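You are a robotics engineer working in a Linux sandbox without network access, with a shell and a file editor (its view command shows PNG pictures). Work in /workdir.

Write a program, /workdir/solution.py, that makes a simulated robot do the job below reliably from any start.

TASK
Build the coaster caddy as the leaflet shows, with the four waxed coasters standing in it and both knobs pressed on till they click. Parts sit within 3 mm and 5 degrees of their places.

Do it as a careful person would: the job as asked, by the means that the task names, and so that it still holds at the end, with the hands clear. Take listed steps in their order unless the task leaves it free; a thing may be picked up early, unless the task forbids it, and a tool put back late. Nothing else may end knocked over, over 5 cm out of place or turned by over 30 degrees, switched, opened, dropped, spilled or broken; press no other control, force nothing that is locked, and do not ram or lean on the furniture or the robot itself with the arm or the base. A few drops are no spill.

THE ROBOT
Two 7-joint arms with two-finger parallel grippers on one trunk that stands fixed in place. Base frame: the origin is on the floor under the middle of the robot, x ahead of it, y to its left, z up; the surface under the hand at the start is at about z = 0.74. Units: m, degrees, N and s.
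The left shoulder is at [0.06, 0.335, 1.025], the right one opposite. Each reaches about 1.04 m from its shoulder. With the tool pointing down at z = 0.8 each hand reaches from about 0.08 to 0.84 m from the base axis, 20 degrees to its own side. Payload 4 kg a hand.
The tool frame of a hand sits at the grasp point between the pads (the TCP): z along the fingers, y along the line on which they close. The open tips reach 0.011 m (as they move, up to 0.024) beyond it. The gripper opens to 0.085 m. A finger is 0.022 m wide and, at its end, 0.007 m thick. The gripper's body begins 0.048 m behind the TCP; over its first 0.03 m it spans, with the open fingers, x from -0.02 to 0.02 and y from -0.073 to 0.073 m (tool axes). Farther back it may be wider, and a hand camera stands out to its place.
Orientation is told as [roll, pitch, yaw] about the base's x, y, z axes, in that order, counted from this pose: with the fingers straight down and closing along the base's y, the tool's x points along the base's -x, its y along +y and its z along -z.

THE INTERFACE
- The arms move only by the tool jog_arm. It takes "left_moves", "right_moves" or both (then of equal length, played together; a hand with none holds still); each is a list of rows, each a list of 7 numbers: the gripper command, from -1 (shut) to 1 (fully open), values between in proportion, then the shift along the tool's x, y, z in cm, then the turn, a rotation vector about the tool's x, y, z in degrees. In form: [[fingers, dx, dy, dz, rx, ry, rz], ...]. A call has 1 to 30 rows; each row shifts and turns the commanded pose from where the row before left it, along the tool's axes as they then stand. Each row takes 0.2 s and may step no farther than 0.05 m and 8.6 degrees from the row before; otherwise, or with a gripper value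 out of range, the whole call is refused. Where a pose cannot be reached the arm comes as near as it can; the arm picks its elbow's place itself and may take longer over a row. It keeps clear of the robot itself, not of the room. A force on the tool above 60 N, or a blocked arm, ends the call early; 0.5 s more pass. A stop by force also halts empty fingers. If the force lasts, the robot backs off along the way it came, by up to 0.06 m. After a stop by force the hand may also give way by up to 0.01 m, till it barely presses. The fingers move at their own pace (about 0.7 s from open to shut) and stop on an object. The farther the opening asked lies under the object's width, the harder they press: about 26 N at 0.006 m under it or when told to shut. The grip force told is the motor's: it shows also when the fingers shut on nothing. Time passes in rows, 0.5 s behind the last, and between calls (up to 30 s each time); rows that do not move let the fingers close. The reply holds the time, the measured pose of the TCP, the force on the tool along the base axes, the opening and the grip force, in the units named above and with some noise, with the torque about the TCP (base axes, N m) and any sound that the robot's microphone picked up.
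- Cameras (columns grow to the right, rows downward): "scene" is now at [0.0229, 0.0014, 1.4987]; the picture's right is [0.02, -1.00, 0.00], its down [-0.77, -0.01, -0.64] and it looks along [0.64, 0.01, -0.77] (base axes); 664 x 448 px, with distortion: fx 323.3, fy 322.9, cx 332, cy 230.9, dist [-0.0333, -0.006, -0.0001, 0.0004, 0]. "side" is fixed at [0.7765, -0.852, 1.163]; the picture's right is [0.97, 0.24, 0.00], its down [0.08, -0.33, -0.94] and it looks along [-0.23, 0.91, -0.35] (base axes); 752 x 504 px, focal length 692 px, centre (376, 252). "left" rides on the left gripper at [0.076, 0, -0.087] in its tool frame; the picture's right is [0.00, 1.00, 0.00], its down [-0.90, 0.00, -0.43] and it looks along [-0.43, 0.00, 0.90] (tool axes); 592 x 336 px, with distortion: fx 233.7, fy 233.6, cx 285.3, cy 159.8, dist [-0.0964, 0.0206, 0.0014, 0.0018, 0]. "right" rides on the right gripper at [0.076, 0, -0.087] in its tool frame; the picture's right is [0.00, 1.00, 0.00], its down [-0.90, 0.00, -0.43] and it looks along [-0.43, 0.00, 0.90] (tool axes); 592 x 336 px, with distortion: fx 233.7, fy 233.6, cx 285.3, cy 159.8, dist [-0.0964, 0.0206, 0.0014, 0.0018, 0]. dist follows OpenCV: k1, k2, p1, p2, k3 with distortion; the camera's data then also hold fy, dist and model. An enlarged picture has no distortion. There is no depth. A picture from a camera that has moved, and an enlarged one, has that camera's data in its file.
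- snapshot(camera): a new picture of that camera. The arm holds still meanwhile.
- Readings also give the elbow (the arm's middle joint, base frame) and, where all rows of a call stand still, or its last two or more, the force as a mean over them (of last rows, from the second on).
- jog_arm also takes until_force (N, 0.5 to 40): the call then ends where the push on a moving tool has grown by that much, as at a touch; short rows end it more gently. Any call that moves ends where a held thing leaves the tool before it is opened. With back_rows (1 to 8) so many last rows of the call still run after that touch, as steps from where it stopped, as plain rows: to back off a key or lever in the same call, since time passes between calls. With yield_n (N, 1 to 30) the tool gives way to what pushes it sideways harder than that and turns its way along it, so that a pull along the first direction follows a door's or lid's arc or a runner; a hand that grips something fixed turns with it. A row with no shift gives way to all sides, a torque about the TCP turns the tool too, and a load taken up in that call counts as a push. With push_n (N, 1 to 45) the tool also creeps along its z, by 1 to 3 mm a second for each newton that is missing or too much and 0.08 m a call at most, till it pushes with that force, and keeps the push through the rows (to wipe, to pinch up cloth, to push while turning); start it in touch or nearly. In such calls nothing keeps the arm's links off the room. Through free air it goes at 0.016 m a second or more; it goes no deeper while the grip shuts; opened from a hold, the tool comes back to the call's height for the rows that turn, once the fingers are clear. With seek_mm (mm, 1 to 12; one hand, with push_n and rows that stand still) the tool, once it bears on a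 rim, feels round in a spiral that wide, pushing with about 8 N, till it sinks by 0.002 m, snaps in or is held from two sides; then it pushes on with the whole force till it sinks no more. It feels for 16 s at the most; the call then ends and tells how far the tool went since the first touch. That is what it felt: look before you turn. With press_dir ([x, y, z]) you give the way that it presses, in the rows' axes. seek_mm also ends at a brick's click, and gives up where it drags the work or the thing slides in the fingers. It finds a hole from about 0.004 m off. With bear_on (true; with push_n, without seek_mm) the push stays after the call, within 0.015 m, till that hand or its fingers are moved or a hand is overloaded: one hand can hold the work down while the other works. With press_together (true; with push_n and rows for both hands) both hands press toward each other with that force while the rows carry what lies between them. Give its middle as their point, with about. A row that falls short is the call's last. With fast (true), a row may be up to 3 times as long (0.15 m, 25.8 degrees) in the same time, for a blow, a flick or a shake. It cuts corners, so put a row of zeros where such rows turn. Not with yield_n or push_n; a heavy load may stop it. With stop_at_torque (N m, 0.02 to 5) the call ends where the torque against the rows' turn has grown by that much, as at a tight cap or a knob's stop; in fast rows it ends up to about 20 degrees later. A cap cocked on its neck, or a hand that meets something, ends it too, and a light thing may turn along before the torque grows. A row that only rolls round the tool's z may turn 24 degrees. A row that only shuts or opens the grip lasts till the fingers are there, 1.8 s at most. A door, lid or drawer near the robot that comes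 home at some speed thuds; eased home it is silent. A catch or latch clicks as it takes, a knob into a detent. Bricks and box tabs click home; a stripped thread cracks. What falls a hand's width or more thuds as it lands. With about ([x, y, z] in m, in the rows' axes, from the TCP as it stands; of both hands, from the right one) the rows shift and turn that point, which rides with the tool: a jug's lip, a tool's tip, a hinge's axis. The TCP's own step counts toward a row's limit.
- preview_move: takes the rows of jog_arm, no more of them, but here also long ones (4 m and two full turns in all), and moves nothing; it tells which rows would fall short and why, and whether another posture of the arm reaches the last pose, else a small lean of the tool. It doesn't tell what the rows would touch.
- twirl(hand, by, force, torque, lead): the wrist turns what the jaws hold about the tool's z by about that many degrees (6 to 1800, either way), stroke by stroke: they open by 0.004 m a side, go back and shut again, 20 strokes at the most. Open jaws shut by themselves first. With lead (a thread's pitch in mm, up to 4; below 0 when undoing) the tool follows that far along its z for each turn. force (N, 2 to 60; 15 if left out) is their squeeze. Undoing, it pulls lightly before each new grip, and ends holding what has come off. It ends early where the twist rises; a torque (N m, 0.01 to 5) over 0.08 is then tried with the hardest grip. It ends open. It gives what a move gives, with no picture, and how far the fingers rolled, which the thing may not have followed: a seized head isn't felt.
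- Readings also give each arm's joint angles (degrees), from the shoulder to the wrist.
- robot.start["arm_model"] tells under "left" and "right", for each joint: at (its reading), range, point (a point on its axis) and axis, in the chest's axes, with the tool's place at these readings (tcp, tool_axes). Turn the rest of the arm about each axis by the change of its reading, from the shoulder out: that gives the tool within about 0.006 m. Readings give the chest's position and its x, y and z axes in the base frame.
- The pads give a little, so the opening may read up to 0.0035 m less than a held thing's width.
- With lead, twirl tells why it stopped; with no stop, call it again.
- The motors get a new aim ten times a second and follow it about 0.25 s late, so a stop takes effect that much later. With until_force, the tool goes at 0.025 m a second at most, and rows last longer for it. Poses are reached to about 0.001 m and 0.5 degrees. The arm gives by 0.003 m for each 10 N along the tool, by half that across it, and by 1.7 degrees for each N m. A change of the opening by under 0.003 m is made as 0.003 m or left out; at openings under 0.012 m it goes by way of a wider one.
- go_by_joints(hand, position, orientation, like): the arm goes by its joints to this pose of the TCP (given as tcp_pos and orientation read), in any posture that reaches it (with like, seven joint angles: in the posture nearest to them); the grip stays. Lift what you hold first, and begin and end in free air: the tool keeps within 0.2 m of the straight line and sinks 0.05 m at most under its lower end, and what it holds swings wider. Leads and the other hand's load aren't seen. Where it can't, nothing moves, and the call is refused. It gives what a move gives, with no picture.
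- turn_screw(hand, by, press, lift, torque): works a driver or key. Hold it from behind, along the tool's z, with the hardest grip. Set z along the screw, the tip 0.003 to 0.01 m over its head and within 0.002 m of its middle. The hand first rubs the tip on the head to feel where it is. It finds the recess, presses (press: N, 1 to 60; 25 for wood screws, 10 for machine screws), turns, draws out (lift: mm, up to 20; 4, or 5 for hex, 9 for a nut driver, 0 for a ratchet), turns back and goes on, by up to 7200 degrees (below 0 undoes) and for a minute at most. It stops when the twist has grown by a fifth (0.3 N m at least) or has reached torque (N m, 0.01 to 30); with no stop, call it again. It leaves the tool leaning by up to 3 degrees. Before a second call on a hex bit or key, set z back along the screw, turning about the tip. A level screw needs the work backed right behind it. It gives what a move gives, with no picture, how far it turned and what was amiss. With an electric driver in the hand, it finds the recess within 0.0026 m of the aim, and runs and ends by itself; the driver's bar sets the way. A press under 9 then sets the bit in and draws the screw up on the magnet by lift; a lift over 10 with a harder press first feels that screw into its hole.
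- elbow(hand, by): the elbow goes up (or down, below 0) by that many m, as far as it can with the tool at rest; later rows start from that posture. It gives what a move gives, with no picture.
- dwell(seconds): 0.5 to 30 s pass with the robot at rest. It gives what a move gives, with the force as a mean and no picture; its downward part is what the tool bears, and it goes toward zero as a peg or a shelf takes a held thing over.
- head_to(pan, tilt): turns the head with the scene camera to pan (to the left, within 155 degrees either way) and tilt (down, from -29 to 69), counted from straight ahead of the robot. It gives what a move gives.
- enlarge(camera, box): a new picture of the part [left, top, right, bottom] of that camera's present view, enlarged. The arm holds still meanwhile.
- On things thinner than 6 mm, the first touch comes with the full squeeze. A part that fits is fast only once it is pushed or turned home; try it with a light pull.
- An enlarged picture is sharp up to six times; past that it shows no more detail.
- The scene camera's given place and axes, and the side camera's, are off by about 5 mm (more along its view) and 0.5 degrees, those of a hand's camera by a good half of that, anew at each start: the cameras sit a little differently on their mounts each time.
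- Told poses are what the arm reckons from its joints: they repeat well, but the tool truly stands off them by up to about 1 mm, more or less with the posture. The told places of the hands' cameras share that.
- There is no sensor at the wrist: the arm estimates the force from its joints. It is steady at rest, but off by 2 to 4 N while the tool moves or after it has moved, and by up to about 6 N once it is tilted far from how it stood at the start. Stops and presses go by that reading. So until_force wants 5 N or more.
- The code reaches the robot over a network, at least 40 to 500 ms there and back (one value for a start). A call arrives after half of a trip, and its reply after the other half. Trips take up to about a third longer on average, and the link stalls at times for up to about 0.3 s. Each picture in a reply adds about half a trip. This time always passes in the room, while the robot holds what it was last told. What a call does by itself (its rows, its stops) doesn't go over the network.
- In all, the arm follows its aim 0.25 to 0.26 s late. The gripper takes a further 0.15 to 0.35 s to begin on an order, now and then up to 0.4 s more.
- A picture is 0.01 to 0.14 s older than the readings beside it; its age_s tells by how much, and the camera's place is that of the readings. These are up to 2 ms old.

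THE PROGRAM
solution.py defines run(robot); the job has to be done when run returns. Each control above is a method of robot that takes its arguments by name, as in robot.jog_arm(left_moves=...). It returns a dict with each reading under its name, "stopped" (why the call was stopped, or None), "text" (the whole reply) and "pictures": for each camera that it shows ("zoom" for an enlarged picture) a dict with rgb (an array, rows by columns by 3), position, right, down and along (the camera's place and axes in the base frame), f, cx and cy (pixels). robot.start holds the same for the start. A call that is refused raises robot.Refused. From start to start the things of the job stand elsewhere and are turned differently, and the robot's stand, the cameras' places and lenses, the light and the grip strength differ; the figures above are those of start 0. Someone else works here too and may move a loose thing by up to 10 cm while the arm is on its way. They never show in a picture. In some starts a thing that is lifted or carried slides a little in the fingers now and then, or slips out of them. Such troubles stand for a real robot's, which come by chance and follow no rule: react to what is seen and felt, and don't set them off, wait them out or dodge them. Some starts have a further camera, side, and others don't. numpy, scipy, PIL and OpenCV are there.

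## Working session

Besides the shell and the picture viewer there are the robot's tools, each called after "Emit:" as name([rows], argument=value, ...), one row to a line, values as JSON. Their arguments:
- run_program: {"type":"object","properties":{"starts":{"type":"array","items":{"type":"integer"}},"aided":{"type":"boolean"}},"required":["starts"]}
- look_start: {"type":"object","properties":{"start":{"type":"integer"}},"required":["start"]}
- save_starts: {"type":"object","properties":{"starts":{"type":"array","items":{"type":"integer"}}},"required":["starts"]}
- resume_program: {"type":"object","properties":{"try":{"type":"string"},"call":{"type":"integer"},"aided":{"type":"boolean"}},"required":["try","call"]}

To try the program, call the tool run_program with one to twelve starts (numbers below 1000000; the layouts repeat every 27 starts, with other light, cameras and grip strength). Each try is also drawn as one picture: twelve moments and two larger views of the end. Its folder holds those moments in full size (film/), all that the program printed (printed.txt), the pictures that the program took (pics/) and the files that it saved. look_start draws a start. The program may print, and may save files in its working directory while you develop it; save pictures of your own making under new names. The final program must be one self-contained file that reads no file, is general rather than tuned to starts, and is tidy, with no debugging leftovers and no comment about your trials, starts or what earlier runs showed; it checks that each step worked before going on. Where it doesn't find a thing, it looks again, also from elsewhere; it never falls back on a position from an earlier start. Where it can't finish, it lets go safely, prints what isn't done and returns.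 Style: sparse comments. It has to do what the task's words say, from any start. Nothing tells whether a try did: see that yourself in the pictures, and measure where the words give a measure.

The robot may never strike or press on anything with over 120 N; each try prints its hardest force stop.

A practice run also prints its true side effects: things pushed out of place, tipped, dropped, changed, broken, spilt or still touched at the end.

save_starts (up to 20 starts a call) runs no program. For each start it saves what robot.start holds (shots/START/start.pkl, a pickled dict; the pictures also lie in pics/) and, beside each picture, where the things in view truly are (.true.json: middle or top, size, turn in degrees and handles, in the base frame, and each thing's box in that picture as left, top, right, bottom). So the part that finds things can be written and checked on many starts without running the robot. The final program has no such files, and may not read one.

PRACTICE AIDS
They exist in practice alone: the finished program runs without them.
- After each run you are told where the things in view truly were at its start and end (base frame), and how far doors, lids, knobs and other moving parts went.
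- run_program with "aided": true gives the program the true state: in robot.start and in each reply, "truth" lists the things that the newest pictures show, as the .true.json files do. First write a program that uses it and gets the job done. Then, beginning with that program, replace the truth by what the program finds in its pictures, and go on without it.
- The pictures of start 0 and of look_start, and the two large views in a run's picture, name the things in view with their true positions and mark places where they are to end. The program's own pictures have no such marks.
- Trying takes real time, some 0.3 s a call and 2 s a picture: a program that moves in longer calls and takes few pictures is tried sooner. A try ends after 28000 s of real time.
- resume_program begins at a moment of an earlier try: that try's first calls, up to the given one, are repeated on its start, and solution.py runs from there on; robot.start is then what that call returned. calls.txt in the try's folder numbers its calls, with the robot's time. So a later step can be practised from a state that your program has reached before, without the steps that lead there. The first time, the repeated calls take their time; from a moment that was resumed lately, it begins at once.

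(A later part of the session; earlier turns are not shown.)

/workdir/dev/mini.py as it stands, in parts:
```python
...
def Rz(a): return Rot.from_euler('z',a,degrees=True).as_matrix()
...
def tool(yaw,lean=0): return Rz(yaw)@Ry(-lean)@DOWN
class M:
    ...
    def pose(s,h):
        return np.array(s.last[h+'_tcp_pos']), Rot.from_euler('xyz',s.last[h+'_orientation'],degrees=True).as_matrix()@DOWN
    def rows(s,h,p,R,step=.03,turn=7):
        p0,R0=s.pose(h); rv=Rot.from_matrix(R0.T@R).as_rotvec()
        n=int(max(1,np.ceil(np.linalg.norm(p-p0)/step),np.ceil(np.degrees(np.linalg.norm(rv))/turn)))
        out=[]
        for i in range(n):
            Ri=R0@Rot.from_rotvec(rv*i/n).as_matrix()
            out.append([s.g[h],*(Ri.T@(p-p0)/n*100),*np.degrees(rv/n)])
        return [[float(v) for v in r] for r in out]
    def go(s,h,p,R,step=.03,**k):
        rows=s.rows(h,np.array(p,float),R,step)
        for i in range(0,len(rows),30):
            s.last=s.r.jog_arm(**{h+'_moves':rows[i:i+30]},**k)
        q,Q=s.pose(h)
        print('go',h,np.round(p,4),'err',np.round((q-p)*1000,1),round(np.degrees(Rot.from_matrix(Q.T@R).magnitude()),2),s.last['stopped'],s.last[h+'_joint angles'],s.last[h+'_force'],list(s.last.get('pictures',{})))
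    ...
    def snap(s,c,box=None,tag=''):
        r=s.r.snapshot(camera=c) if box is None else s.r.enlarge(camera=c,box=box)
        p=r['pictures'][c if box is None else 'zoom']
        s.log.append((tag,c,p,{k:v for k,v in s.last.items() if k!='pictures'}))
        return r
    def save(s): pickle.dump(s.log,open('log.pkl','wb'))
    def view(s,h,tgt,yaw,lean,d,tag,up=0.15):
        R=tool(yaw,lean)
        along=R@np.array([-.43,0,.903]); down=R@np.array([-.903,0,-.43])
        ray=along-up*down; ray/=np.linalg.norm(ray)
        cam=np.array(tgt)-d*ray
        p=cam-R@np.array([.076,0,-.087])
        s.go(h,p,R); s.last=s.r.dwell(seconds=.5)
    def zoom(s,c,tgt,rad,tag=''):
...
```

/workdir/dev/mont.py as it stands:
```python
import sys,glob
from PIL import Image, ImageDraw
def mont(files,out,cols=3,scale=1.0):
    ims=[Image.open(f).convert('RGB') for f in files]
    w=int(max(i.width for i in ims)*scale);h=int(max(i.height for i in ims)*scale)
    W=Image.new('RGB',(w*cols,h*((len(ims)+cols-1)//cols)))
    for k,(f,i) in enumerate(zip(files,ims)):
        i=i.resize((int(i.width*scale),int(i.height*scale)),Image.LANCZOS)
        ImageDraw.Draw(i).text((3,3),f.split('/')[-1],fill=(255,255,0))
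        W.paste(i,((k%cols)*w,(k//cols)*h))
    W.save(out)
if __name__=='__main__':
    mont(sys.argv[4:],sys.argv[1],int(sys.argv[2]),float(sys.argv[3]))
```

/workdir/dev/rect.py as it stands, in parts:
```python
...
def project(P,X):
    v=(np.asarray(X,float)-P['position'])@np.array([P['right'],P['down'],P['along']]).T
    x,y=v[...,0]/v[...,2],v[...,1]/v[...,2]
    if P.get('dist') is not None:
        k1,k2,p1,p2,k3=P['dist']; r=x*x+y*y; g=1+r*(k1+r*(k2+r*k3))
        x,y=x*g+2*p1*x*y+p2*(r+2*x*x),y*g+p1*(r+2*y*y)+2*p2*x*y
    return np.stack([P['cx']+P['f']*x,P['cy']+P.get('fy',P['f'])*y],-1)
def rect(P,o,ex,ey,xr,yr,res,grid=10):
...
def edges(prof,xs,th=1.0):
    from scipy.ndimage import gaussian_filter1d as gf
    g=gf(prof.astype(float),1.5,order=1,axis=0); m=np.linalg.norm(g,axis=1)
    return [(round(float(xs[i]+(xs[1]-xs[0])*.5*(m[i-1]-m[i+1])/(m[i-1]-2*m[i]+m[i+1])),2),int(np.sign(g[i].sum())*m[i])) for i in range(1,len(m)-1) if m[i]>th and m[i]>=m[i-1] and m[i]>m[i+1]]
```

```bash
cd /workdir; head -46 runs/007_start1/printed.txt | cut -c1-700; F=($(ls runs/007_start1/pics/*.png | grep -v 000_)); echo ${#F[@]}; python3 dev/mont.py tmp/a.png 4 .68 ${F[@]}
```

```text
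go right [ 0.35 -0.45  1.05] err [ 0.   0.1 -0.1] 0.3 None [-90.8, 28.0, -97.6, 102.9, 27.9, 81.9, 168.1] [-2.6, -0.3, -1.5] []
{'stopped': None, 'text': 'every row is in reach', 'every row is in reach': '', 'truth': [{'name': 'caddy base', 'centre': [0.477, -0.079, 0.75], 'size': [0.172, 0.136, 0.02], 'yaw': 97.0, 'tilt': 0, 'foot_top_z': [0.74, 0.76]}, {'name': 'waxed coaster', 'centre': [0.485, 0.249, 0.792], 'size': [0.095, 0.095, 0.015], 'yaw': 0.0, 'tilt': 90, 'foot_top_z': [0.745, 0.84]}, {'name': 'waxed coaster', 'centre': [0.485, 0.203, 0.792], 'size': [0.095, 0.095, 0.015], 'yaw': 0.0, 'tilt': 90, 'foot_top_z': [0.745, 0.84]}, {'name': 'waxed coaster', 'centre': [0.485, 0.157, 0.792], 'size': [0.095, 0.095, 0.015], 'yaw': 0.0, 'tilt': 90, 'foot_top_z': [0.745, 0.84]}, {'name': 'waxed coaster', 'centre': [0.
{'stopped': None, 'text': 'every row is in reach', 'every row is in reach': '', 'truth': [{'name': 'caddy base', 'centre': [0.477, -0.079, 0.75], 'size': [0.172, 0.136, 0.02], 'yaw': 97.0, 'tilt': 0, 'foot_top_z': [0.74, 0.76]}, {'name': 'waxed coaster', 'centre': [0.485, 0.249, 0.792], 'size': [0.095, 0.095, 0.015], 'yaw': 0.0, 'tilt': 90, 'foot_top_z': [0.745, 0.84]}, {'name': 'waxed coaster', 'centre': [0.485, 0.203, 0.792], 'size': [0.095, 0.095, 0.015], 'yaw': 0.0, 'tilt': 90, 'foot_top_z': [0.745, 0.84]}, {'name': 'waxed coaster', 'centre': [0.485, 0.157, 0.792], 'size': [0.095, 0.095, 0.015], 'yaw': 0.0, 'tilt': 90, 'foot_top_z': [0.745, 0.84]}, {'name': 'waxed coaster', 'centre': [0.
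grip 0.035 0.0356 0.0
go left [0.439  0.111  0.9468] err [ 0.2 -0.3 -0.5] 0.17 None [13.7, 16.2, -37.1, 121.3, 57.0, 38.6, 88.1] [-1.3, 0.2, 1.8] []
go left [0.439  0.111  0.8468] err [-0.7 -0.1 -0.2] 0.28 None [23.8, 29.2, -26.7, 129.2, 89.4, 33.1, 52.7] [-1.9, 0.2, 1.6] []
zero [-0.7 -0.1 -0.1] [-0.26  0.1   0.05] [-1.4, 0.1, 1.8] 9.9
zero [-0.6 -0.1 -0.1] [-0.26  0.1   0.05] [-1.4, 0.1, 1.8] 10.7
zero [-0.7 -0.1 -0.1] [-0.26  0.1   0.05] [-1.4, 0.1, 1.8] 11.5
+.2y [-0.7 -0.1 -0.1] [-0.26  0.1   0.05] [-1.3, 0.1, 1.8] 12.3
+.2y [-0.7  0.  -0.1] [-0.26  0.1   0.05] [-1.4, 0.1, 1.9] 13.1
+.2y [-0.6  1.1 -0.3] [-0.26  0.2   0.15] [-1.4, -0.1, 1.9] 13.9
+.2y [-0.6  0.9 -0.1] [-0.26  0.1   0.05] [-1.4, -0.1, 1.7] 14.7
+.2y [-0.6  1.  -0.2] [-0.26  0.1   0.05] [-1.5, -0.2, 1.9] 15.5
-.2y [-0.6  0.9 -0.2] [-0.26  0.1   0.05] [-1.4, -0.1, 1.9] 16.3
-.2y [-0.6  1.  -0.2] [-0.26  0.1   0.05] [-1.4, -0.1, 1.9] 17.1
-.2y [-0.6  0.9 -0.2] [-0.26  0.1   0.05] [-1.5, -0.3, 1.8] 17.9
-.2y [-0.9 -0.2 -0.1] [-0.26  0.1   0.05] [-1.2, 0.3, 1.9] 18.7
-.2y [-0.9  0.  -0.3] [-0.26  0.1   0.05] [-1.2, 0.4, 1.9] 19.5
+.15rx [-0.9 -0.1 -0.2] [-0.26  0.1   0.05] [-1.2, 0.5, 1.8] 20.3
+.15rx [-0.9 -0.1 -0.2] [-0.26  0.1   0.05] [-1.2, 0.4, 1.8] 21.1
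+.15rx [-0.9  0.  -0.2] [-0.26  0.1   0.05] [-1.1, 0.4, 1.8] 21.9
-.15rx [-0.9 -0.1 -0.2] [-0.26  0.1   0.05] [-1.2, 0.4, 1.8] 22.7
-.15rx [-0.9  0.  -0.2] [-0.26  0.1   0.05] [-1.1, 0.5, 1.8] 23.5
-.15rx [-0.9  0.  -0.2] [-0.26  0.1   0.05] [-1.2, 0.4, 1.9] 24.3
grip 0 0.0152 21.7
go left [0.439  0.111  0.8768] err [ 0.   0.  -0.2] 0.4 None [22.2, 24.8, -28.7, 127.4, 79.1, 33.9, 63.5] [-2.1, -0.7, -0.3] []
go left [0.439  0.111  0.9668] err [0.6 0.2 0.4] 0.1 None [11.7, 13.7, -38.2, 119.1, 51.0, 40.0, 95.0] [-3.2, -0.4, 0.8] []
go left [0.36 0.1  0.98] err [-0.4  0.7  0.3] 0.41 None [27.9, 13.3, -39.5, 116.9, 46.0, 60.0, 67.1] [-0.7, 0.8, 0.9] []
{'name': 'waxed coaster', 'centre': [0.403, 0.116, 0.926], 'size': [0.095, 0.095, 0.015], 'yaw': 20.0, 'tilt': 90, 'foot_top_z': [0.878, 0.974]} 22.1 0.0148
{'name': 'waxed coaster', 'centre': [0.403, 0.116, 0.926], 'size': [0.095, 0.095, 0.015], 'yaw': 20.0, 'tilt': 90, 'foot_top_z': [0.878, 0.974]} 22.0 0.0148
{'name': 'waxed coaster', 'centre': [0.403, 0.116, 0.926], 'size': [0.095, 0.095, 0.015], 'yaw': 20.0, 'tilt': 90, 'foot_top_z': [0.878, 0.974]} 21.7 0.0148
go left [0.439  0.111  0.9668] err [ 0.  -0.3 -0.5] 0.4 None [12.6, 13.8, -37.7, 119.2, 51.3, 40.2, 94.0] [-2.5, 0.3, 0.0] []
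go left [0.439  0.111  0.8668] err [-1.1  0.2  0.5] 0.26 None [23.3, 25.8, -27.0, 127.9, 81.1, 32.7, 61.5] [-2.3, 0.6, 3.3] []
go left [0.439  0.111  0.8418] err [0.3 0.1 4.7] 0.2 stopped in row 9 (left hand): the force on the tool changed by as much as was asked; the commanded pose now lies on the row's line, as far along as the tool got [24.8, 29.1, -25.4, 129.1, 89.0, 32.6, 53.2] [-2.9, 1.1, 2.2] []
clock: 69.6
left_tcp_pos: [0.4393, 0.1111, 0.8465]
left_orientation: [0.1, -29.9, -0.2]
left_force: [-2.9, 1.1, 2.2]
left_moment: [-0.18, -0.23, 0.22]
left_gripper_width: 0.0148
left_grip_force: 22.0
left_joint angles: [24.8, 29.1, -25.4, 129.1, 89.0, 32.6, 53.2]
left_elbow: [0.2459, 0.251, 1.394]
right_tcp_pos: [0.3501, -0.4497, 1.0495]
right_orientation: [0.0, 0.0, 0.1]
17
```

View /workdir/tmp/a.png

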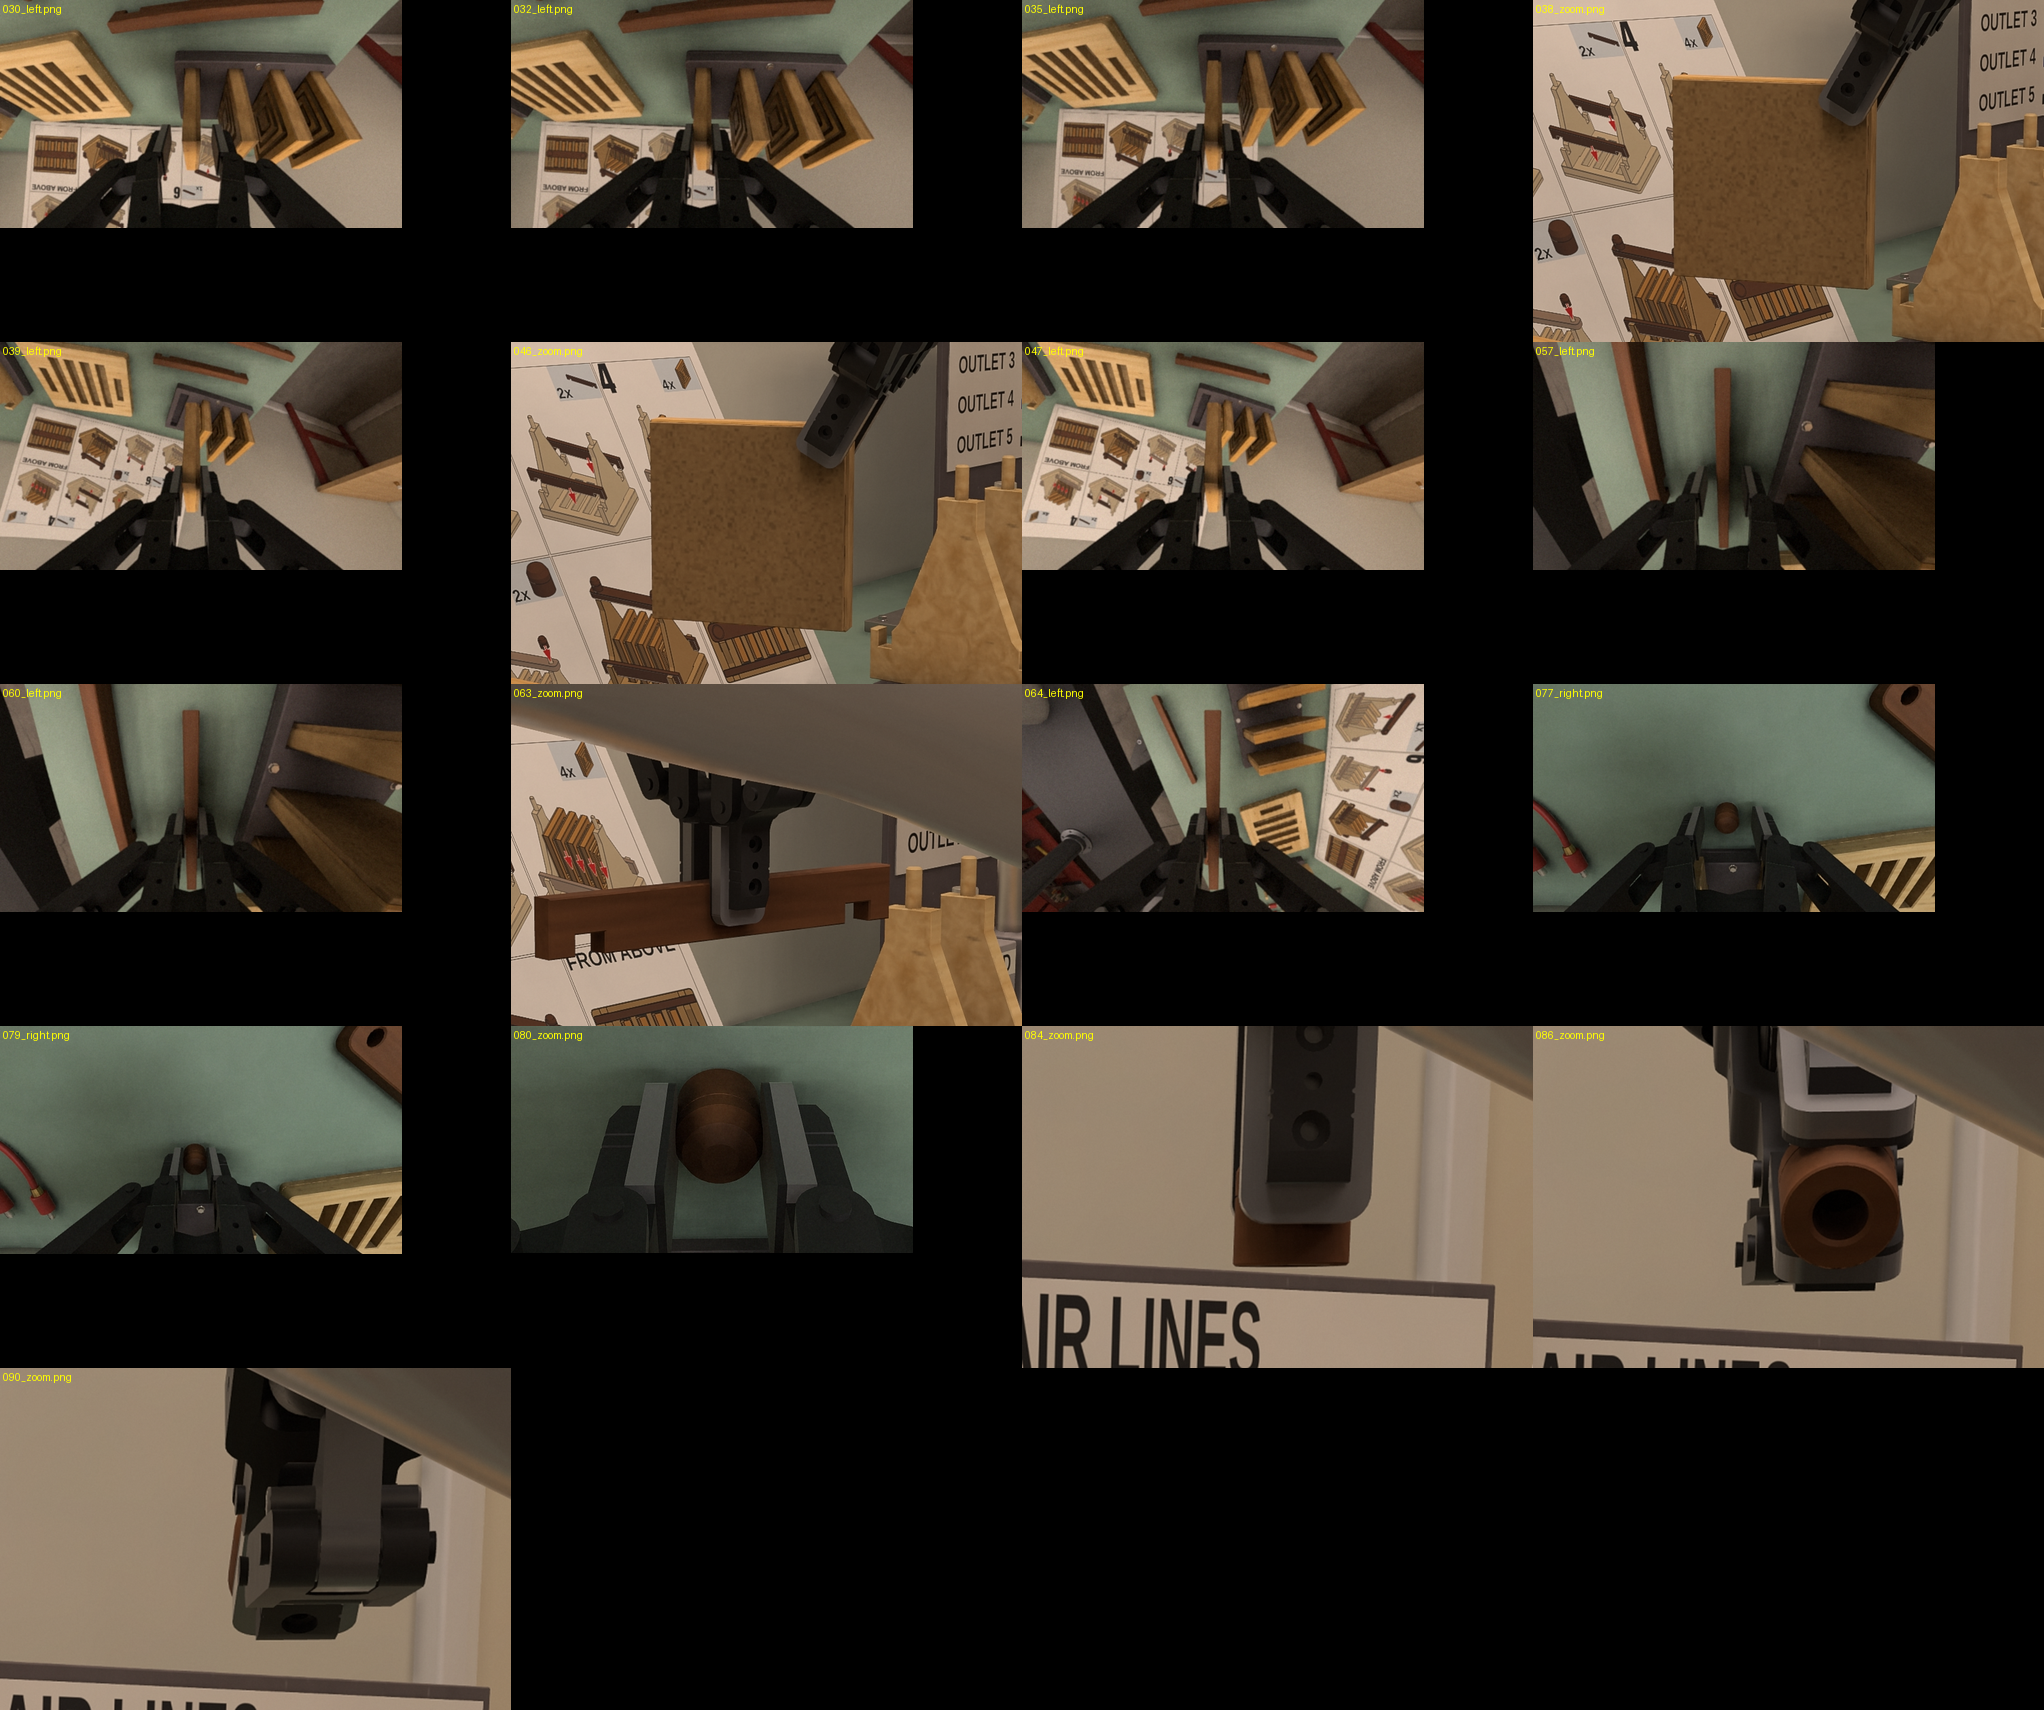

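```bash
cd /workdir; cat dev/mini.py > solution.py; cat >> solution.py <<'E'
def run(robot):
    m=M(robot)
    m.go('left',[.35,.45,1.05],tool(0))
    rng=np.random.default_rng(0)
    h='right'
    for k in range(6):
        p=np.array([.42,-.1,.97])+rng.uniform(-.06,.06,3)*[1,1,.3]; R=tool(rng.uniform(-90,10),rng.choice([0,30]))
        C=list(m.pose(h)) if k==0 else C
        def cmd(p1,R1,n=1,pad=0,**kw):
            p0,R0=C; rv=Rot.from_matrix(R0.T@R1).as_rotvec(); rows=[]
            for i in range(n):
                Ri=R0@Rot.from_rotvec(rv*i/n).as_matrix()
                rows.append([float(v) for v in [1,*(Ri.T@(p1-p0)/n*100),*np.degrees(rv/n)]])
            rows+=[[1,0,0,0,0,0,0]]*pad
            m.last=robot.jog_arm(right_moves=rows,**kw); C[:]=[p1,R1]
        def st(t,p):
            q,Q=m.pose(h); tip=q+Q@R.T@[0,0,-.14]-p-[0,0,-.14]
            print(t,np.round((q-p)*1000,1),np.round(Rot.from_matrix(Q@R.T).as_rotvec(degrees=True),2),'tip',np.round(tip*1000,1),m.last[h+'_force'])
            return tip
        cmd(p,R,20); e=st('--arrive',p)
        m.last=robot.dwell(seconds=2); e=st('dwell',p)
        if k<3:
            for i in range(4):
                cmd(C[0]-e,R,2); e=st('corr',p)
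        for i in range(5):
            p=p-[0,0,.002]; cmd(C[0]-[0,0,.002],R,2); st('down',p)
        p=p-[0,0,.01]; cmd(C[0]-[0,0,.01],R,10,until_force=6); st('downF',p)
        p=p-[0,0,.01]; cmd(C[0]-[0,0,.01],R,10,pad=3); st('downpad',p)
    r=robot.preview_move(right_moves=[[1,0,0,10,0,0,0],[1,0,0,0,0,0,-170],[1,-60,0,0,0,0,0]]); print(r)
    r=robot.preview_move(right_moves=[[1,0,0,10,0,0,0],[1,0,0,0,0,0,170],[1,60,0,0,0,0,0]]); print(r)
E
```

```text
(no output)
```

Emit:
run_program(starts=[1], aided=false)

```text
start 1: the program ran to its end; ended at 123 s after 69 calls; force stops 0; side effects: none; picture: runs/008_start1/film.png
truly, at the start (base frame, m): caddy base middle [0.477, -0.079, 0.75], turned 97.0 degrees; waxed coaster middle [0.485, 0.249, 0.792], turned 0.0 degrees; waxed coaster middle [0.485, 0.203, 0.792], turned 0.0 degrees; waxed coaster middle [0.485, 0.157, 0.792], turned 0.0 degrees; waxed coaster middle [0.485, 0.111, 0.792], turned 0.0 degrees; caddy end piece middle [0.485, -0.223, 0.83], turned -90.0 degrees; caddy rail middle [0.315, 0.171, 0.751], turned -84.0 degrees; caddy end piece middle [0.485, -0.287, 0.83], turned -90.0 degrees; caddy rail middle [0.38, 0.125, 0.751], turned 97.0 degrees; caddy handle bar middle [0.321, -0.085, 0.746], turned 62.0 degrees; caddy knob middle [0.499, -0.403, 0.751], turned 93.0 degrees; caddy knob middle [0.383, -0.26, 0.751], turned 174.0 degrees; red hose plug middle [0.445, -0.428, 0.747], turned -90.0 degrees; coaster caddy leaflet middle [0.687, -0.013, 0.873], turned -93.0 degrees; red hose plug middle [0.445, -0.482, 0.747], turned -90.0 degrees; red trainer hose middle [0.353, -0.493, 0.744]
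truly, at the end (base frame, m): caddy base middle [0.477, -0.079, 0.75], turned 97.0 degrees; waxed coaster middle [0.485, 0.249, 0.792], turned 0.0 degrees; waxed coaster middle [0.485, 0.203, 0.792], turned 0.0 degrees; waxed coaster middle [0.485, 0.157, 0.792], turned 0.0 degrees; waxed coaster middle [0.485, 0.111, 0.792], turned 0.0 degrees; caddy end piece middle [0.485, -0.223, 0.83], turned -90.0 degrees; caddy rail middle [0.315, 0.171, 0.751], turned -84.0 degrees; caddy end piece middle [0.485, -0.287, 0.83], turned -90.0 degrees; caddy rail middle [0.38, 0.125, 0.751], turned 97.0 degrees; caddy handle bar middle [0.321, -0.085, 0.746], turned 62.0 degrees; caddy knob middle [0.499, -0.403, 0.751], turned 93.0 degrees; caddy knob middle [0.383, -0.26, 0.751], turned 174.0 degrees; coaster caddy leaflet middle [0.687, -0.013, 0.873], turned -93.0 degrees; red hose plug middle [0.445, -0.428, 0.747], turned -90.0 degrees; red hose plug middle [0.445, -0.482, 0.747], turned -90.0 degrees
1.4 -0.2 -3.2] [-0.9, 0.5, 0.8]
down [ 0.8 -0.3 -2.7] [ 0.02 -0.14  0.05] tip [ 1.2 -0.2 -2.7] [-1.2, 1.1, 1.1]
downF [ 0.6 -0.2 -2.8] [ 0.02 -0.14  0.05] tip [ 1.  -0.1 -2.8] [-1.1, 0.0, 1.5]
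downpad [ 0.8 -0.6 -2.8] [ 0.02 -0.14  0.05] tip [ 1.2 -0.5 -2.8] [-0.5, -0.3, 2.0]
--arrive [ 0.8  0.6 -3.5] [-0.22  0.06 -0.23] tip [ 0.7  0.  -3.5] [-1.1, -1.4, 0.5]
dwell [ 1.1  0.6 -3.4] [-0.22  0.05 -0.13] tip [ 1.   0.  -3.4] [-0.8, -1.4, 0.5]
down [ 1.1  0.6 -2.2] [-0.22  0.05 -0.13] tip [ 1.   0.  -2.2] [-1.4, -0.9, 1.0]
down [ 0.9  0.4 -2.5] [-0.22  0.05 -0.13] tip [ 0.8 -0.2 -2.5] [-1.0, -1.1, 1.4]
down [ 0.9  0.6 -3.1] [-0.12  0.08 -0.13] tip [ 0.7  0.3 -3.1] [-0.8, 0.0, 1.3]
down [ 1.2 -0.3 -2.8] [-0.12  0.08 -0.13] tip [ 1.  -0.6 -2.8] [-0.2, 0.5, 1.0]
down [ 1.2 -0.1 -2.9] [-0.22  0.05 -0.13] tip [ 1.1 -0.7 -2.9] [0.1, 0.8, 0.0]
downF [ 1.2 -0.1 -2.9] [-0.22  0.05 -0.13] tip [ 1.1 -0.7 -2.9] [-0.2, -0.8, 0.9]
downpad [ 1.2  0.2 -2.7] [-0.22  0.05 -0.13] tip [ 1.1 -0.4 -2.7] [-0.4, -0.9, 0.4]
--arrive [ 0.7 -0.1 -2.8] [-0.15 -0.13 -0.12] tip [ 1.  -0.5 -2.8] [0.0, 2.2, 0.8]
dwell [ 0.7 -0.  -2.8] [-0.15 -0.13 -0.22] tip [ 1.  -0.4 -2.8] [0.1, 2.2, 0.8]
down [ 0.8 -0.2 -3.6] [-0.15 -0.13 -0.12] tip [ 1.1 -0.6 -3.6] [0.3, 1.6, 0.9]
down [ 0.7 -0.2 -3.6] [-0.15 -0.13 -0.22] tip [ 1.  -0.6 -3.6] [0.2, 2.3, 1.4]
down [ 1.2 -0.1 -3.6] [-0.15 -0.13 -0.12] tip [ 1.5 -0.5 -3.6] [1.0, 2.3, 1.7]
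down [ 0.9 -0.1 -2.8] [-0.15 -0.13 -0.12] tip [ 1.2 -0.5 -2.8] [1.1, 2.4, 1.9]
down [ 1.   0.2 -3. ] [-0.15 -0.13 -0.22] tip [ 1.3 -0.2 -3. ] [0.3, 1.6, 1.6]
downF [ 1.1 -0.3 -3.8] [-0.15 -0.13 -0.12] tip [ 1.4 -0.7 -3.8] [0.8, 1.9, 1.9]
downpad [ 1.3  0.3 -3.8] [-0.15 -0.13 -0.12] tip [ 1.6 -0.1 -3.8] [-0.6, 2.5, 1.7]
{'stopped': None, 'text': "right hand would fall short: row 3 (row 3: the arm would meet the robot's body; short by 0.305 m and 0.0 degrees; no clear posture reaches the last pose from here)", 'right hand would fall short': "row 3 (row 3: the arm would meet the robot's body; short by 0.305 m and 0.0 degrees; no clear posture reaches the last pose from here)", 'pictures': {}}
{'stopped': None, 'text': 'right hand would fall short: row 3 (row 3: joint 4 at its end (1 is at the shoulder); short by 0.216 m and 0.0 degrees; no clear posture reaches the last pose from here)', 'right hand would fall short': 'row 3 (row 3: joint 4 at its end (1 is at the shoulder); short by 0.216 m and 0.0 degrees; no clear posture reaches the last pose from here)', 'pictures': {}}
```

```bash
cd /workdir; head -52 runs/008_start1/printed.txt | cut -c1-120
```

```text
go left [0.35 0.45 1.05] err [0.  0.3 0.1] 0.28 None [-89.2, 31.4, -100.3, 102.8, 30.9, 84.2, 163.9] [-1.0, -0.2, 0.5] [
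--arrive [-0.4  0.2 -0.8] [-0.11  0.3   0.15] tip [-1.2 -0.  -0.8] [-0.2, -1.5, 0.0]
dwell [ 0.1 -0.3 -1. ] [-0.11  0.2   0.15] tip [-0.4 -0.5 -1. ] [-0.1, -1.5, -0.1]
corr [0.3 0.9 0.4] [-0.11  0.2   0.25] tip [-0.2  0.7  0.4] [-0.3, -1.5, -0.4]
corr [ 0.3 -0.3  0.1] [-0.11  0.3   0.15] tip [-0.5 -0.5  0.1] [-0.7, -0.7, 0.1]
corr [0.7 0.9 0. ] [-0.11  0.3   0.25] tip [-0.1  0.7  0. ] [-1.2, -0.9, 0.3]
corr [0.6 0.  0. ] [-0.11  0.2   0.15] tip [ 0.1 -0.2  0. ] [-1.7, -0.4, -0.1]
down [ 0.9  0.1 -0.4] [-0.11  0.3   0.25] tip [ 0.1 -0.1 -0.4] [-2.2, -0.4, 1.0]
down [ 1.  -0.1 -0.8] [-0.11  0.3   0.25] tip [ 0.2 -0.3 -0.8] [-1.8, -0.5, 0.6]
down [ 1.1  0.  -0.6] [-0.11  0.2   0.25] tip [ 0.6 -0.2 -0.6] [-1.7, -0.4, 0.4]
down [ 1.3 -0.1 -0.7] [-0.11  0.2   0.25] tip [ 0.8 -0.3 -0.7] [-1.8, -0.5, 0.9]
down [ 1.2  0.2 -0.7] [-0.11  0.3   0.25] tip [ 0.4 -0.  -0.7] [-1.3, -0.1, 1.5]
downF [ 1.3  0.  -0.2] [-0.11  0.3   0.15] tip [ 0.5 -0.2 -0.2] [-1.3, 0.2, 1.5]
downpad [ 0.7  0.1 -0.2] [-0.11  0.2   0.15] tip [ 0.2 -0.1 -0.2] [-2.6, 1.1, 1.4]
--arrive [-0.   0.4 -0.6] [-0.12 -0.16 -0.06] tip [ 0.4  0.1 -0.6] [-0.4, 0.1, -0.6]
dwell [-0.   0.4 -0.6] [-0.12 -0.16 -0.16] tip [ 0.4  0.1 -0.6] [-0.7, 0.3, -0.6]
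corr [-0.   0.4 -0.6] [-0.12 -0.16 -0.16] tip [ 0.4  0.1 -0.6] [-0.6, 0.2, -0.6]
corr [-0.9  0.4  0.5] [-0.12 -0.16 -0.16] tip [-0.5  0.1  0.5] [-0.5, 0.6, -0.6]
corr [ 0.3 -0.9  0.1] [-0.12 -0.16 -0.16] tip [ 0.7 -1.2  0.1] [-1.0, 1.5, -0.5]
corr [-1.   0.6 -0.6] [-0.12 -0.16 -0.16] tip [-0.6  0.3 -0.6] [0.0, 0.4, -0.6]
down [-0.9  0.5 -0.9] [-0.12 -0.16 -0.16] tip [-0.5  0.2 -0.9] [0.1, 1.2, 1.2]
down [-1.   0.7 -0.7] [-0.12 -0.16 -0.16] tip [-0.6  0.4 -0.7] [0.4, 1.3, 1.2]
down [-0.8  0.7 -1.2] [-0.12 -0.16 -0.16] tip [-0.4  0.4 -1.2] [0.1, 1.4, 1.5]
down [-0.9  0.7 -1.3] [-0.12 -0.16 -0.16] tip [-0.5  0.4 -1.3] [-1.0, 0.9, 1.4]
down [-0.7  0.9 -1. ] [-0.12 -0.16 -0.16] tip [-0.3  0.6 -1. ] [-1.0, 1.2, 2.1]
downF [-0.8  0.8 -0.6] [-0.12 -0.16 -0.16] tip [-0.4  0.5 -0.6] [-0.7, 1.4, 3.0]
downpad [-0.3  0.4 -1.3] [-0.05 -0.21 -0.11] tip [ 0.2  0.3 -1.3] [-0.8, 1.5, 3.7]
--arrive [ 0.7 -0.4 -1.3] [ 0.08 -0.11  0.11] tip [ 1.  -0.2 -1.3] [-1.0, 1.1, -0.4]
dwell [ 0.7 -0.6 -1.3] [-0.01 -0.1   0.06] tip [ 0.9 -0.6 -1.3] [-1.1, 1.2, -0.5]
corr [-0.9  0.4 -0.4] [-0.01 -0.1   0.06] tip [-0.7  0.4 -0.4] [0.0, 1.0, -1.0]
corr [ 0.3 -0.4 -0.3] [-0.01 -0.1   0.06] tip [ 0.5 -0.4 -0.3] [-0.2, 1.5, -1.0]
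corr [-0.8  0.8  0. ] [-0.01 -0.1   0.06] tip [-0.6  0.8  0. ] [0.3, 1.7, -0.7]
corr [ 0.2 -0.7  0.6] [ 0.08 -0.11  0.11] tip [ 0.5 -0.5  0.6] [-0.5, 2.1, -0.7]
down [ 0.1 -0.5  0.3] [-0.01 -0.1   0.06] tip [ 0.3 -0.5  0.3] [0.1, 2.4, 1.1]
down [ 0.3 -0.6  0.3] [-0.01 -0.1   0.06] tip [ 0.5 -0.6  0.3] [0.3, 2.2, 1.7]
down [-0.  -0.7 -0.2] [-0.01 -0.1   0.06] tip [ 0.2 -0.7 -0.2] [0.8, 2.4, 1.6]
down [ 0.2 -0.7 -0.8] [-0.   -0.    0.06] tip [ 0.2 -0.7 -0.8] [0.5, 2.0, 1.7]
down [ 0.3 -0.8 -0.6] [-0.   -0.    0.06] tip [ 0.3 -0.8 -0.6] [0.6, 2.1, 1.0]
downF [ 0.4 -0.5 -0.7] [-0.01 -0.1   0.06] tip [ 0.6 -0.5 -0.7] [-0.2, 1.2, 1.1]
downpad [ 0.3 -0.5 -0.7] [-0.01 -0.1   0.06] tip [ 0.5 -0.5 -0.7] [0.9, 1.8, 1.9]
--arrive [ 0.5 -0.4 -3.6] [ 0.08 -0.06  0.05] tip [ 0.7 -0.2 -3.6] [-0.6, 1.2, -0.7]
dwell [ 0.6 -0.2 -3.2] [ 0.02 -0.14  0.05] tip [ 1.  -0.1 -3.2] [-0.6, 1.4, -0.5]
down [ 0.8 -0.3 -3.1] [ 0.02 -0.14  0.05] tip [ 1.2 -0.2 -3.1] [-1.0, 0.6, -0.1]
down [ 0.9 -0.5 -3.3] [ 0.02 -0.14  0.05] tip [ 1.3 -0.4 -3.3] [-1.1, 0.3, 0.0]
down [ 0.7 -0.4 -3.3] [ 0.02 -0.14  0.05] tip [ 1.1 -0.3 -3.3] [-1.1, 0.5, 0.1]
down [ 1.  -0.3 -3.2] [ 0.02 -0.14  0.05] tip [ 1.4 -0.2 -3.2] [-0.9, 0.5, 0.8]
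down [ 0.8 -0.3 -2.7] [ 0.02 -0.14  0.05] tip [ 1.2 -0.2 -2.7] [-1.2, 1.1, 1.1]
downF [ 0.6 -0.2 -2.8] [ 0.02 -0.14  0.05] tip [ 1.  -0.1 -2.8] [-1.1, 0.0, 1.5]
downpad [ 0.8 -0.6 -2.8] [ 0.02 -0.14  0.05] tip [ 1.2 -0.5 -2.8] [-0.5, -0.3, 2.0]
--arrive [ 0.8  0.6 -3.5] [-0.22  0.06 -0.23] tip [ 0.7  0.  -3.5] [-1.1, -1.4, 0.5]
dwell [ 1.1  0.6 -3.4] [-0.22  0.05 -0.13] tip [ 1.   0.  -3.4] [-0.8, -1.4, 0.5]
down [ 1.1  0.6 -2.2] [-0.22  0.05 -0.13] tip [ 1.   0.  -2.2] [-1.4, -0.9, 1.0]
```

```bash
cd /workdir; cat dev/mini.py > solution.py; cat >> solution.py <<'E'
def run(robot):
    m=M(robot)
    m.go('left',[.25,.6,1.05],tool(50))
    m.go('right',[.40,-.1,1.05],tool(0))
    c=np.array([.485,.111,.84])
    m.view('right',c,0,-17,.22,'c'); m.snap('right',None,'rack'); m.zoom('right',c+[-.035,0,0],.028,'ctop'); m.zoom('right',c,.06,'ctop')
    m.go('right',[.40,.111,1.0],tool(0,30)); m.go('right',[.42,.111,.88],tool(0,30)); m.zoom('right',c+[-.0475,0,-.02],.025,'cedge'); m.zoom('right',c+[-.0475,0,-.05],.05,'cedge')
    m.go('right',[.40,.111,1.05],tool(0,0))
    c=np.array([.485,-.255,.76]); m.view('right',c,0,-10,.33,'c'); m.zoom('right',c,.085,'stand')
    c=np.array([.383,-.26,.751]); m.go('right',[.3,-.26,1.0],tool(0,30));m.go('right',[.3,-.26,.8],tool(0,35)); m.zoom('right',c,.02,'knob')
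    m.go('right',[.3,-.26,1.0],tool(0,0)); m.go('right',[.27,.15,1.0],tool(6,0)); m.go('right',[.30,.171,.85],tool(6,30));m.zoom('right',[.315,.171,.751],.055,'rail'); m.zoom('right',[.308,.237,.751],.02,'rail')
    m.save()
E
```

```text
(no output)
```

Emit:
run_program(starts=[1], aided=true)

```text
start 1: the program ran to its end; ended at 33 s after 23 calls; force stops 0; side effects: none; picture: runs/009_start1/film.png
truly, at the start (base frame, m): caddy base middle [0.477, -0.079, 0.75], turned 97.0 degrees; waxed coaster middle [0.485, 0.249, 0.792], turned 0.0 degrees; waxed coaster middle [0.485, 0.203, 0.792], turned 0.0 degrees; waxed coaster middle [0.485, 0.157, 0.792], turned 0.0 degrees; waxed coaster middle [0.485, 0.111, 0.792], turned 0.0 degrees; caddy end piece middle [0.485, -0.223, 0.83], turned -90.0 degrees; caddy rail middle [0.315, 0.171, 0.751], turned -84.0 degrees; caddy end piece middle [0.485, -0.287, 0.83], turned -90.0 degrees; caddy rail middle [0.38, 0.125, 0.751], turned 97.0 degrees; caddy handle bar middle [0.321, -0.085, 0.746], turned 62.0 degrees; caddy knob middle [0.499, -0.403, 0.751], turned 93.0 degrees; caddy knob middle [0.383, -0.26, 0.751], turned 174.0 degrees; red hose plug middle [0.445, -0.428, 0.747], turned -90.0 degrees; coaster caddy leaflet middle [0.687, -0.013, 0.873], turned -93.0 degrees; red hose plug middle [0.445, -0.482, 0.747], turned -90.0 degrees; red trainer hose middle [0.353, -0.493, 0.744]
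truly, at the end (base frame, m): caddy base middle [0.477, -0.079, 0.75], turned 97.0 degrees; waxed coaster middle [0.485, 0.249, 0.792], turned 0.0 degrees; waxed coaster middle [0.485, 0.203, 0.792], turned 0.0 degrees; waxed coaster middle [0.485, 0.157, 0.792], turned 0.0 degrees; waxed coaster middle [0.485, 0.111, 0.792], turned 0.0 degrees; caddy end piece middle [0.485, -0.223, 0.83], turned -90.0 degrees; caddy rail middle [0.315, 0.171, 0.751], turned -84.0 degrees; caddy end piece middle [0.485, -0.287, 0.83], turned -90.0 degrees; caddy rail middle [0.38, 0.125, 0.751], turned 97.0 degrees; caddy handle bar middle [0.321, -0.085, 0.746], turned 62.0 degrees; caddy knob middle [0.383, -0.26, 0.751], turned 174.0 degrees; coaster caddy leaflet middle [0.687, -0.013, 0.873], turned -93.0 degrees
go left [0.25 0.6  1.05] err [ 0.4 -0.2 -1.2] 0.24 None [51.3, -14.9, 93.1, 103.7, 15.2, 76.0, 168.2] [-1.9, -1.5, 0.2] []
go right [ 0.4  -0.1   1.05] err [-0.1  0.   0. ] 0.14 None [-5.7, 23.9, -58.6, 87.6, 20.7, 80.1, 125.7] [0.0, -2.4, -0.5] []
go right [0.5325 0.111  0.9546] err [ -8.4 -14.1   6.2] 1.24 None [35.1, 69.3, -44.2, 9.1, 30.5, 115.4, 134.3] [-3.3, -2.2, -1.1] []
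go right [0.4   0.111 1.   ] err [1.3 0.  0.1] 0.32 None [43.5, 32.6, -37.9, 85.9, 52.7, 69.1, 83.5] [-2.3, 1.1, 0.9] []
go right [0.42  0.111 0.88 ] err [-1.1  0.3 -0.3] 0.32 None [45.7, 41.8, -31.5, 94.0, 63.1, 56.5, 70.6] [0.1, 2.4, 1.2] []
go right [0.4   0.111 1.05 ] err [-0.3 -1.1 -0.3] 0.41 None [32.2, 41.8, -47.8, 56.0, 29.7, 92.3, 110.1] [-0.7, 0.4, -0.1] []
go right [ 0.5049 -0.255   0.9887] err [-0.2 -0.2  0.3] 0.14 None [-20.3, 39.1, -53.4, 77.8, 25.6, 86.5, 147.8] [-1.8, 0.8, -2.0] []
go right [ 0.3  -0.26  1.  ] err [0.1 0.  0.4] 0.2 None [-12.4, -28.8, -25.1, 139.9, -9.1, 37.3, 172.7] [1.9, 1.4, -1.0] []
go right [ 0.3  -0.26  0.8 ] err [ 1.000e-01 -1.000e-01  1.707e+02] 4.7 None [-17.4, -26.7, -30.5, 145.0, -13.1, 29.2, 175.9] [-0.1, 3.7, 0.2] []
go right [ 0.3  -0.26  1.  ] err [0.4 0.4 0.1] 0.36 None [-9.4, -4.6, -23.3, 119.5, -2.0, 64.5, 166.7] [-0.9, 0.3, -1.3] []
go right [0.27 0.15 1.  ] err [-1.2 -0.2 -0.7] 0.54 None [46.1, 36.7, -38.4, 71.2, 22.0, 79.7, 103.5] [-1.0, 0.1, 1.3] []
go right [0.3   0.171 0.85 ] err [-0.1  0.3 -0.1] 0.28 None [68.5, 42.3, -18.0, 95.1, 56.8, 51.5, 64.7] [1.2, 3.2, 2.2] []
```

```bash
cd /workdir; cat > tmp/m.py <<'E'
import sys; sys.path.insert(0,'dev')
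from rect import *; from mini import *
L=pickle.load(open('runs/009_start1/log.pkl','rb'))
L7=pickle.load(open('runs/007_start1/log.pkl','rb'))
print([(i,l[0],l[1]) for i,l in enumerate(L)]); print([(i,l[0],l[1]) for i,l in enumerate(L7)])
X,Y,Z=np.eye(3)
a,raw,xs,ys=rect(L[1][2],[.485,.111,.84],Y,X,(-15,20),(-55,-15),.08,5)
j=np.argmin(abs(ys+35)); print(edges(raw[j-40:j+40].mean(0),xs,.8))
b,raw,xs,ys=rect(L[3][2],[.4375,.111,.84],Y,Z,(-15,20),(-35,5),.08,5)
j=np.argmin(abs(ys+15)); print(edges(raw[j-40:j+40].mean(0),xs,.8))
c,raw,xs,ys=rect(L[5][2],[.485,-.255,.76],Y,X,(-75,75),(-75,75),.3,10)
d,raw,xs,ys=rect(L[0][2],[.485,.18,.76],Y,X,(-125,125),(-125,125),.5,20)
top=np.hstack([x[:500] for x in (a,b,c,d)])
ax=Rz(-84)@X; ay=Rz(-84)@Y
e,raw,xs,ys=rect(L[-1][2],np.array([.315,.171,.74])-.005*ay,ax,Z,(-90,-50),(-5,35),.08,5)
j=np.argmin(abs(ys-6)); print(edges(raw[j-10:j+10].mean(0),xs,.8))
k=[l for l in L7 if l[0]=='knob']
S=k[1][2]
f=cv2.resize(k[2][2]['rgb'],None,fx=1,fy=1)[:500,200:600]
P=pickle.load(open('shots/1/start.pkl','rb'))
import json
from PIL import Image
J=json.load(open('runs/004_start1/pics/009_zoom.json')); J={k:np.array(v) for k,v in J.items()}; J['rgb']=np.array(Image.open('runs/004_start1/pics/009_zoom.png').convert('RGB'))
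u=np.array([.383,-.26,0])-J['position']; u[2]=0; u/=np.linalg.norm(u)
g,raw,xs,ys=rect(J,[.383,-.26,.74],np.cross(u,Z),Z,(-20,20),(-8,32),.08,5)
bot=np.hstack([e[:500],f,g[:500]]); bot=np.pad(bot,((0,0),(0,top.shape[1]-bot.shape[1]),(0,0)))
cv2.imwrite('tmp/a.png',np.vstack([top,bot])[...,::-1])
E
python3 tmp/m.py
```

```text
[(0, 'rack', 'right'), (1, 'ctop', 'right'), (2, 'ctop', 'right'), (3, 'cedge', 'right'), (4, 'cedge', 'right'), (5, 'stand', 'right'), (6, 'knob', 'right'), (7, 'rail', 'right'), (8, 'rail', 'right')]
[(0, 'pre', 'left'), (1, 'held', 'left'), (2, 'held', 'left'), (3, 'coaster', 'side'), (4, 'held', 'left'), (5, 'coaster', 'side'), (6, 'held', 'left'), (7, 'pre', 'left'), (8, 'held', 'left'), (9, 'rail', 'side'), (10, 'held', 'left'), (11, 'pre', 'right'), (12, 'held', 'right'), (13, 'knob', 'right'), (14, 'knob', 'side'), (15, 'knob', 'side'), (16, 'knob', 'side')]
[(-11.54, 0), (-10.12, -1), (-9.44, -14), (-8.86, -5), (-8.49, 19), (-6.78, -5), (-6.38, 26), (-5.15, 14), (-4.73, -1), (5.03, -14), (5.43, 2), (5.73, -14), (6.07, 16), (6.64, 2), (8.64, -20)]
[(-9.69, -8), (-6.15, 8), (-5.26, 4), (3.47, -1), (4.14, -1), (5.24, -2), (5.75, -9), (6.07, 4), (6.53, 1), (8.7, -7)]
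[(-86.8, 0), (-85.29, -1), (-84.72, -27), (-74.26, -2), (-73.2, -3), (-69.72, 3), (-69.23, 0), (-60.26, -3), (-59.92, 1), (-58.03, 0)]
```

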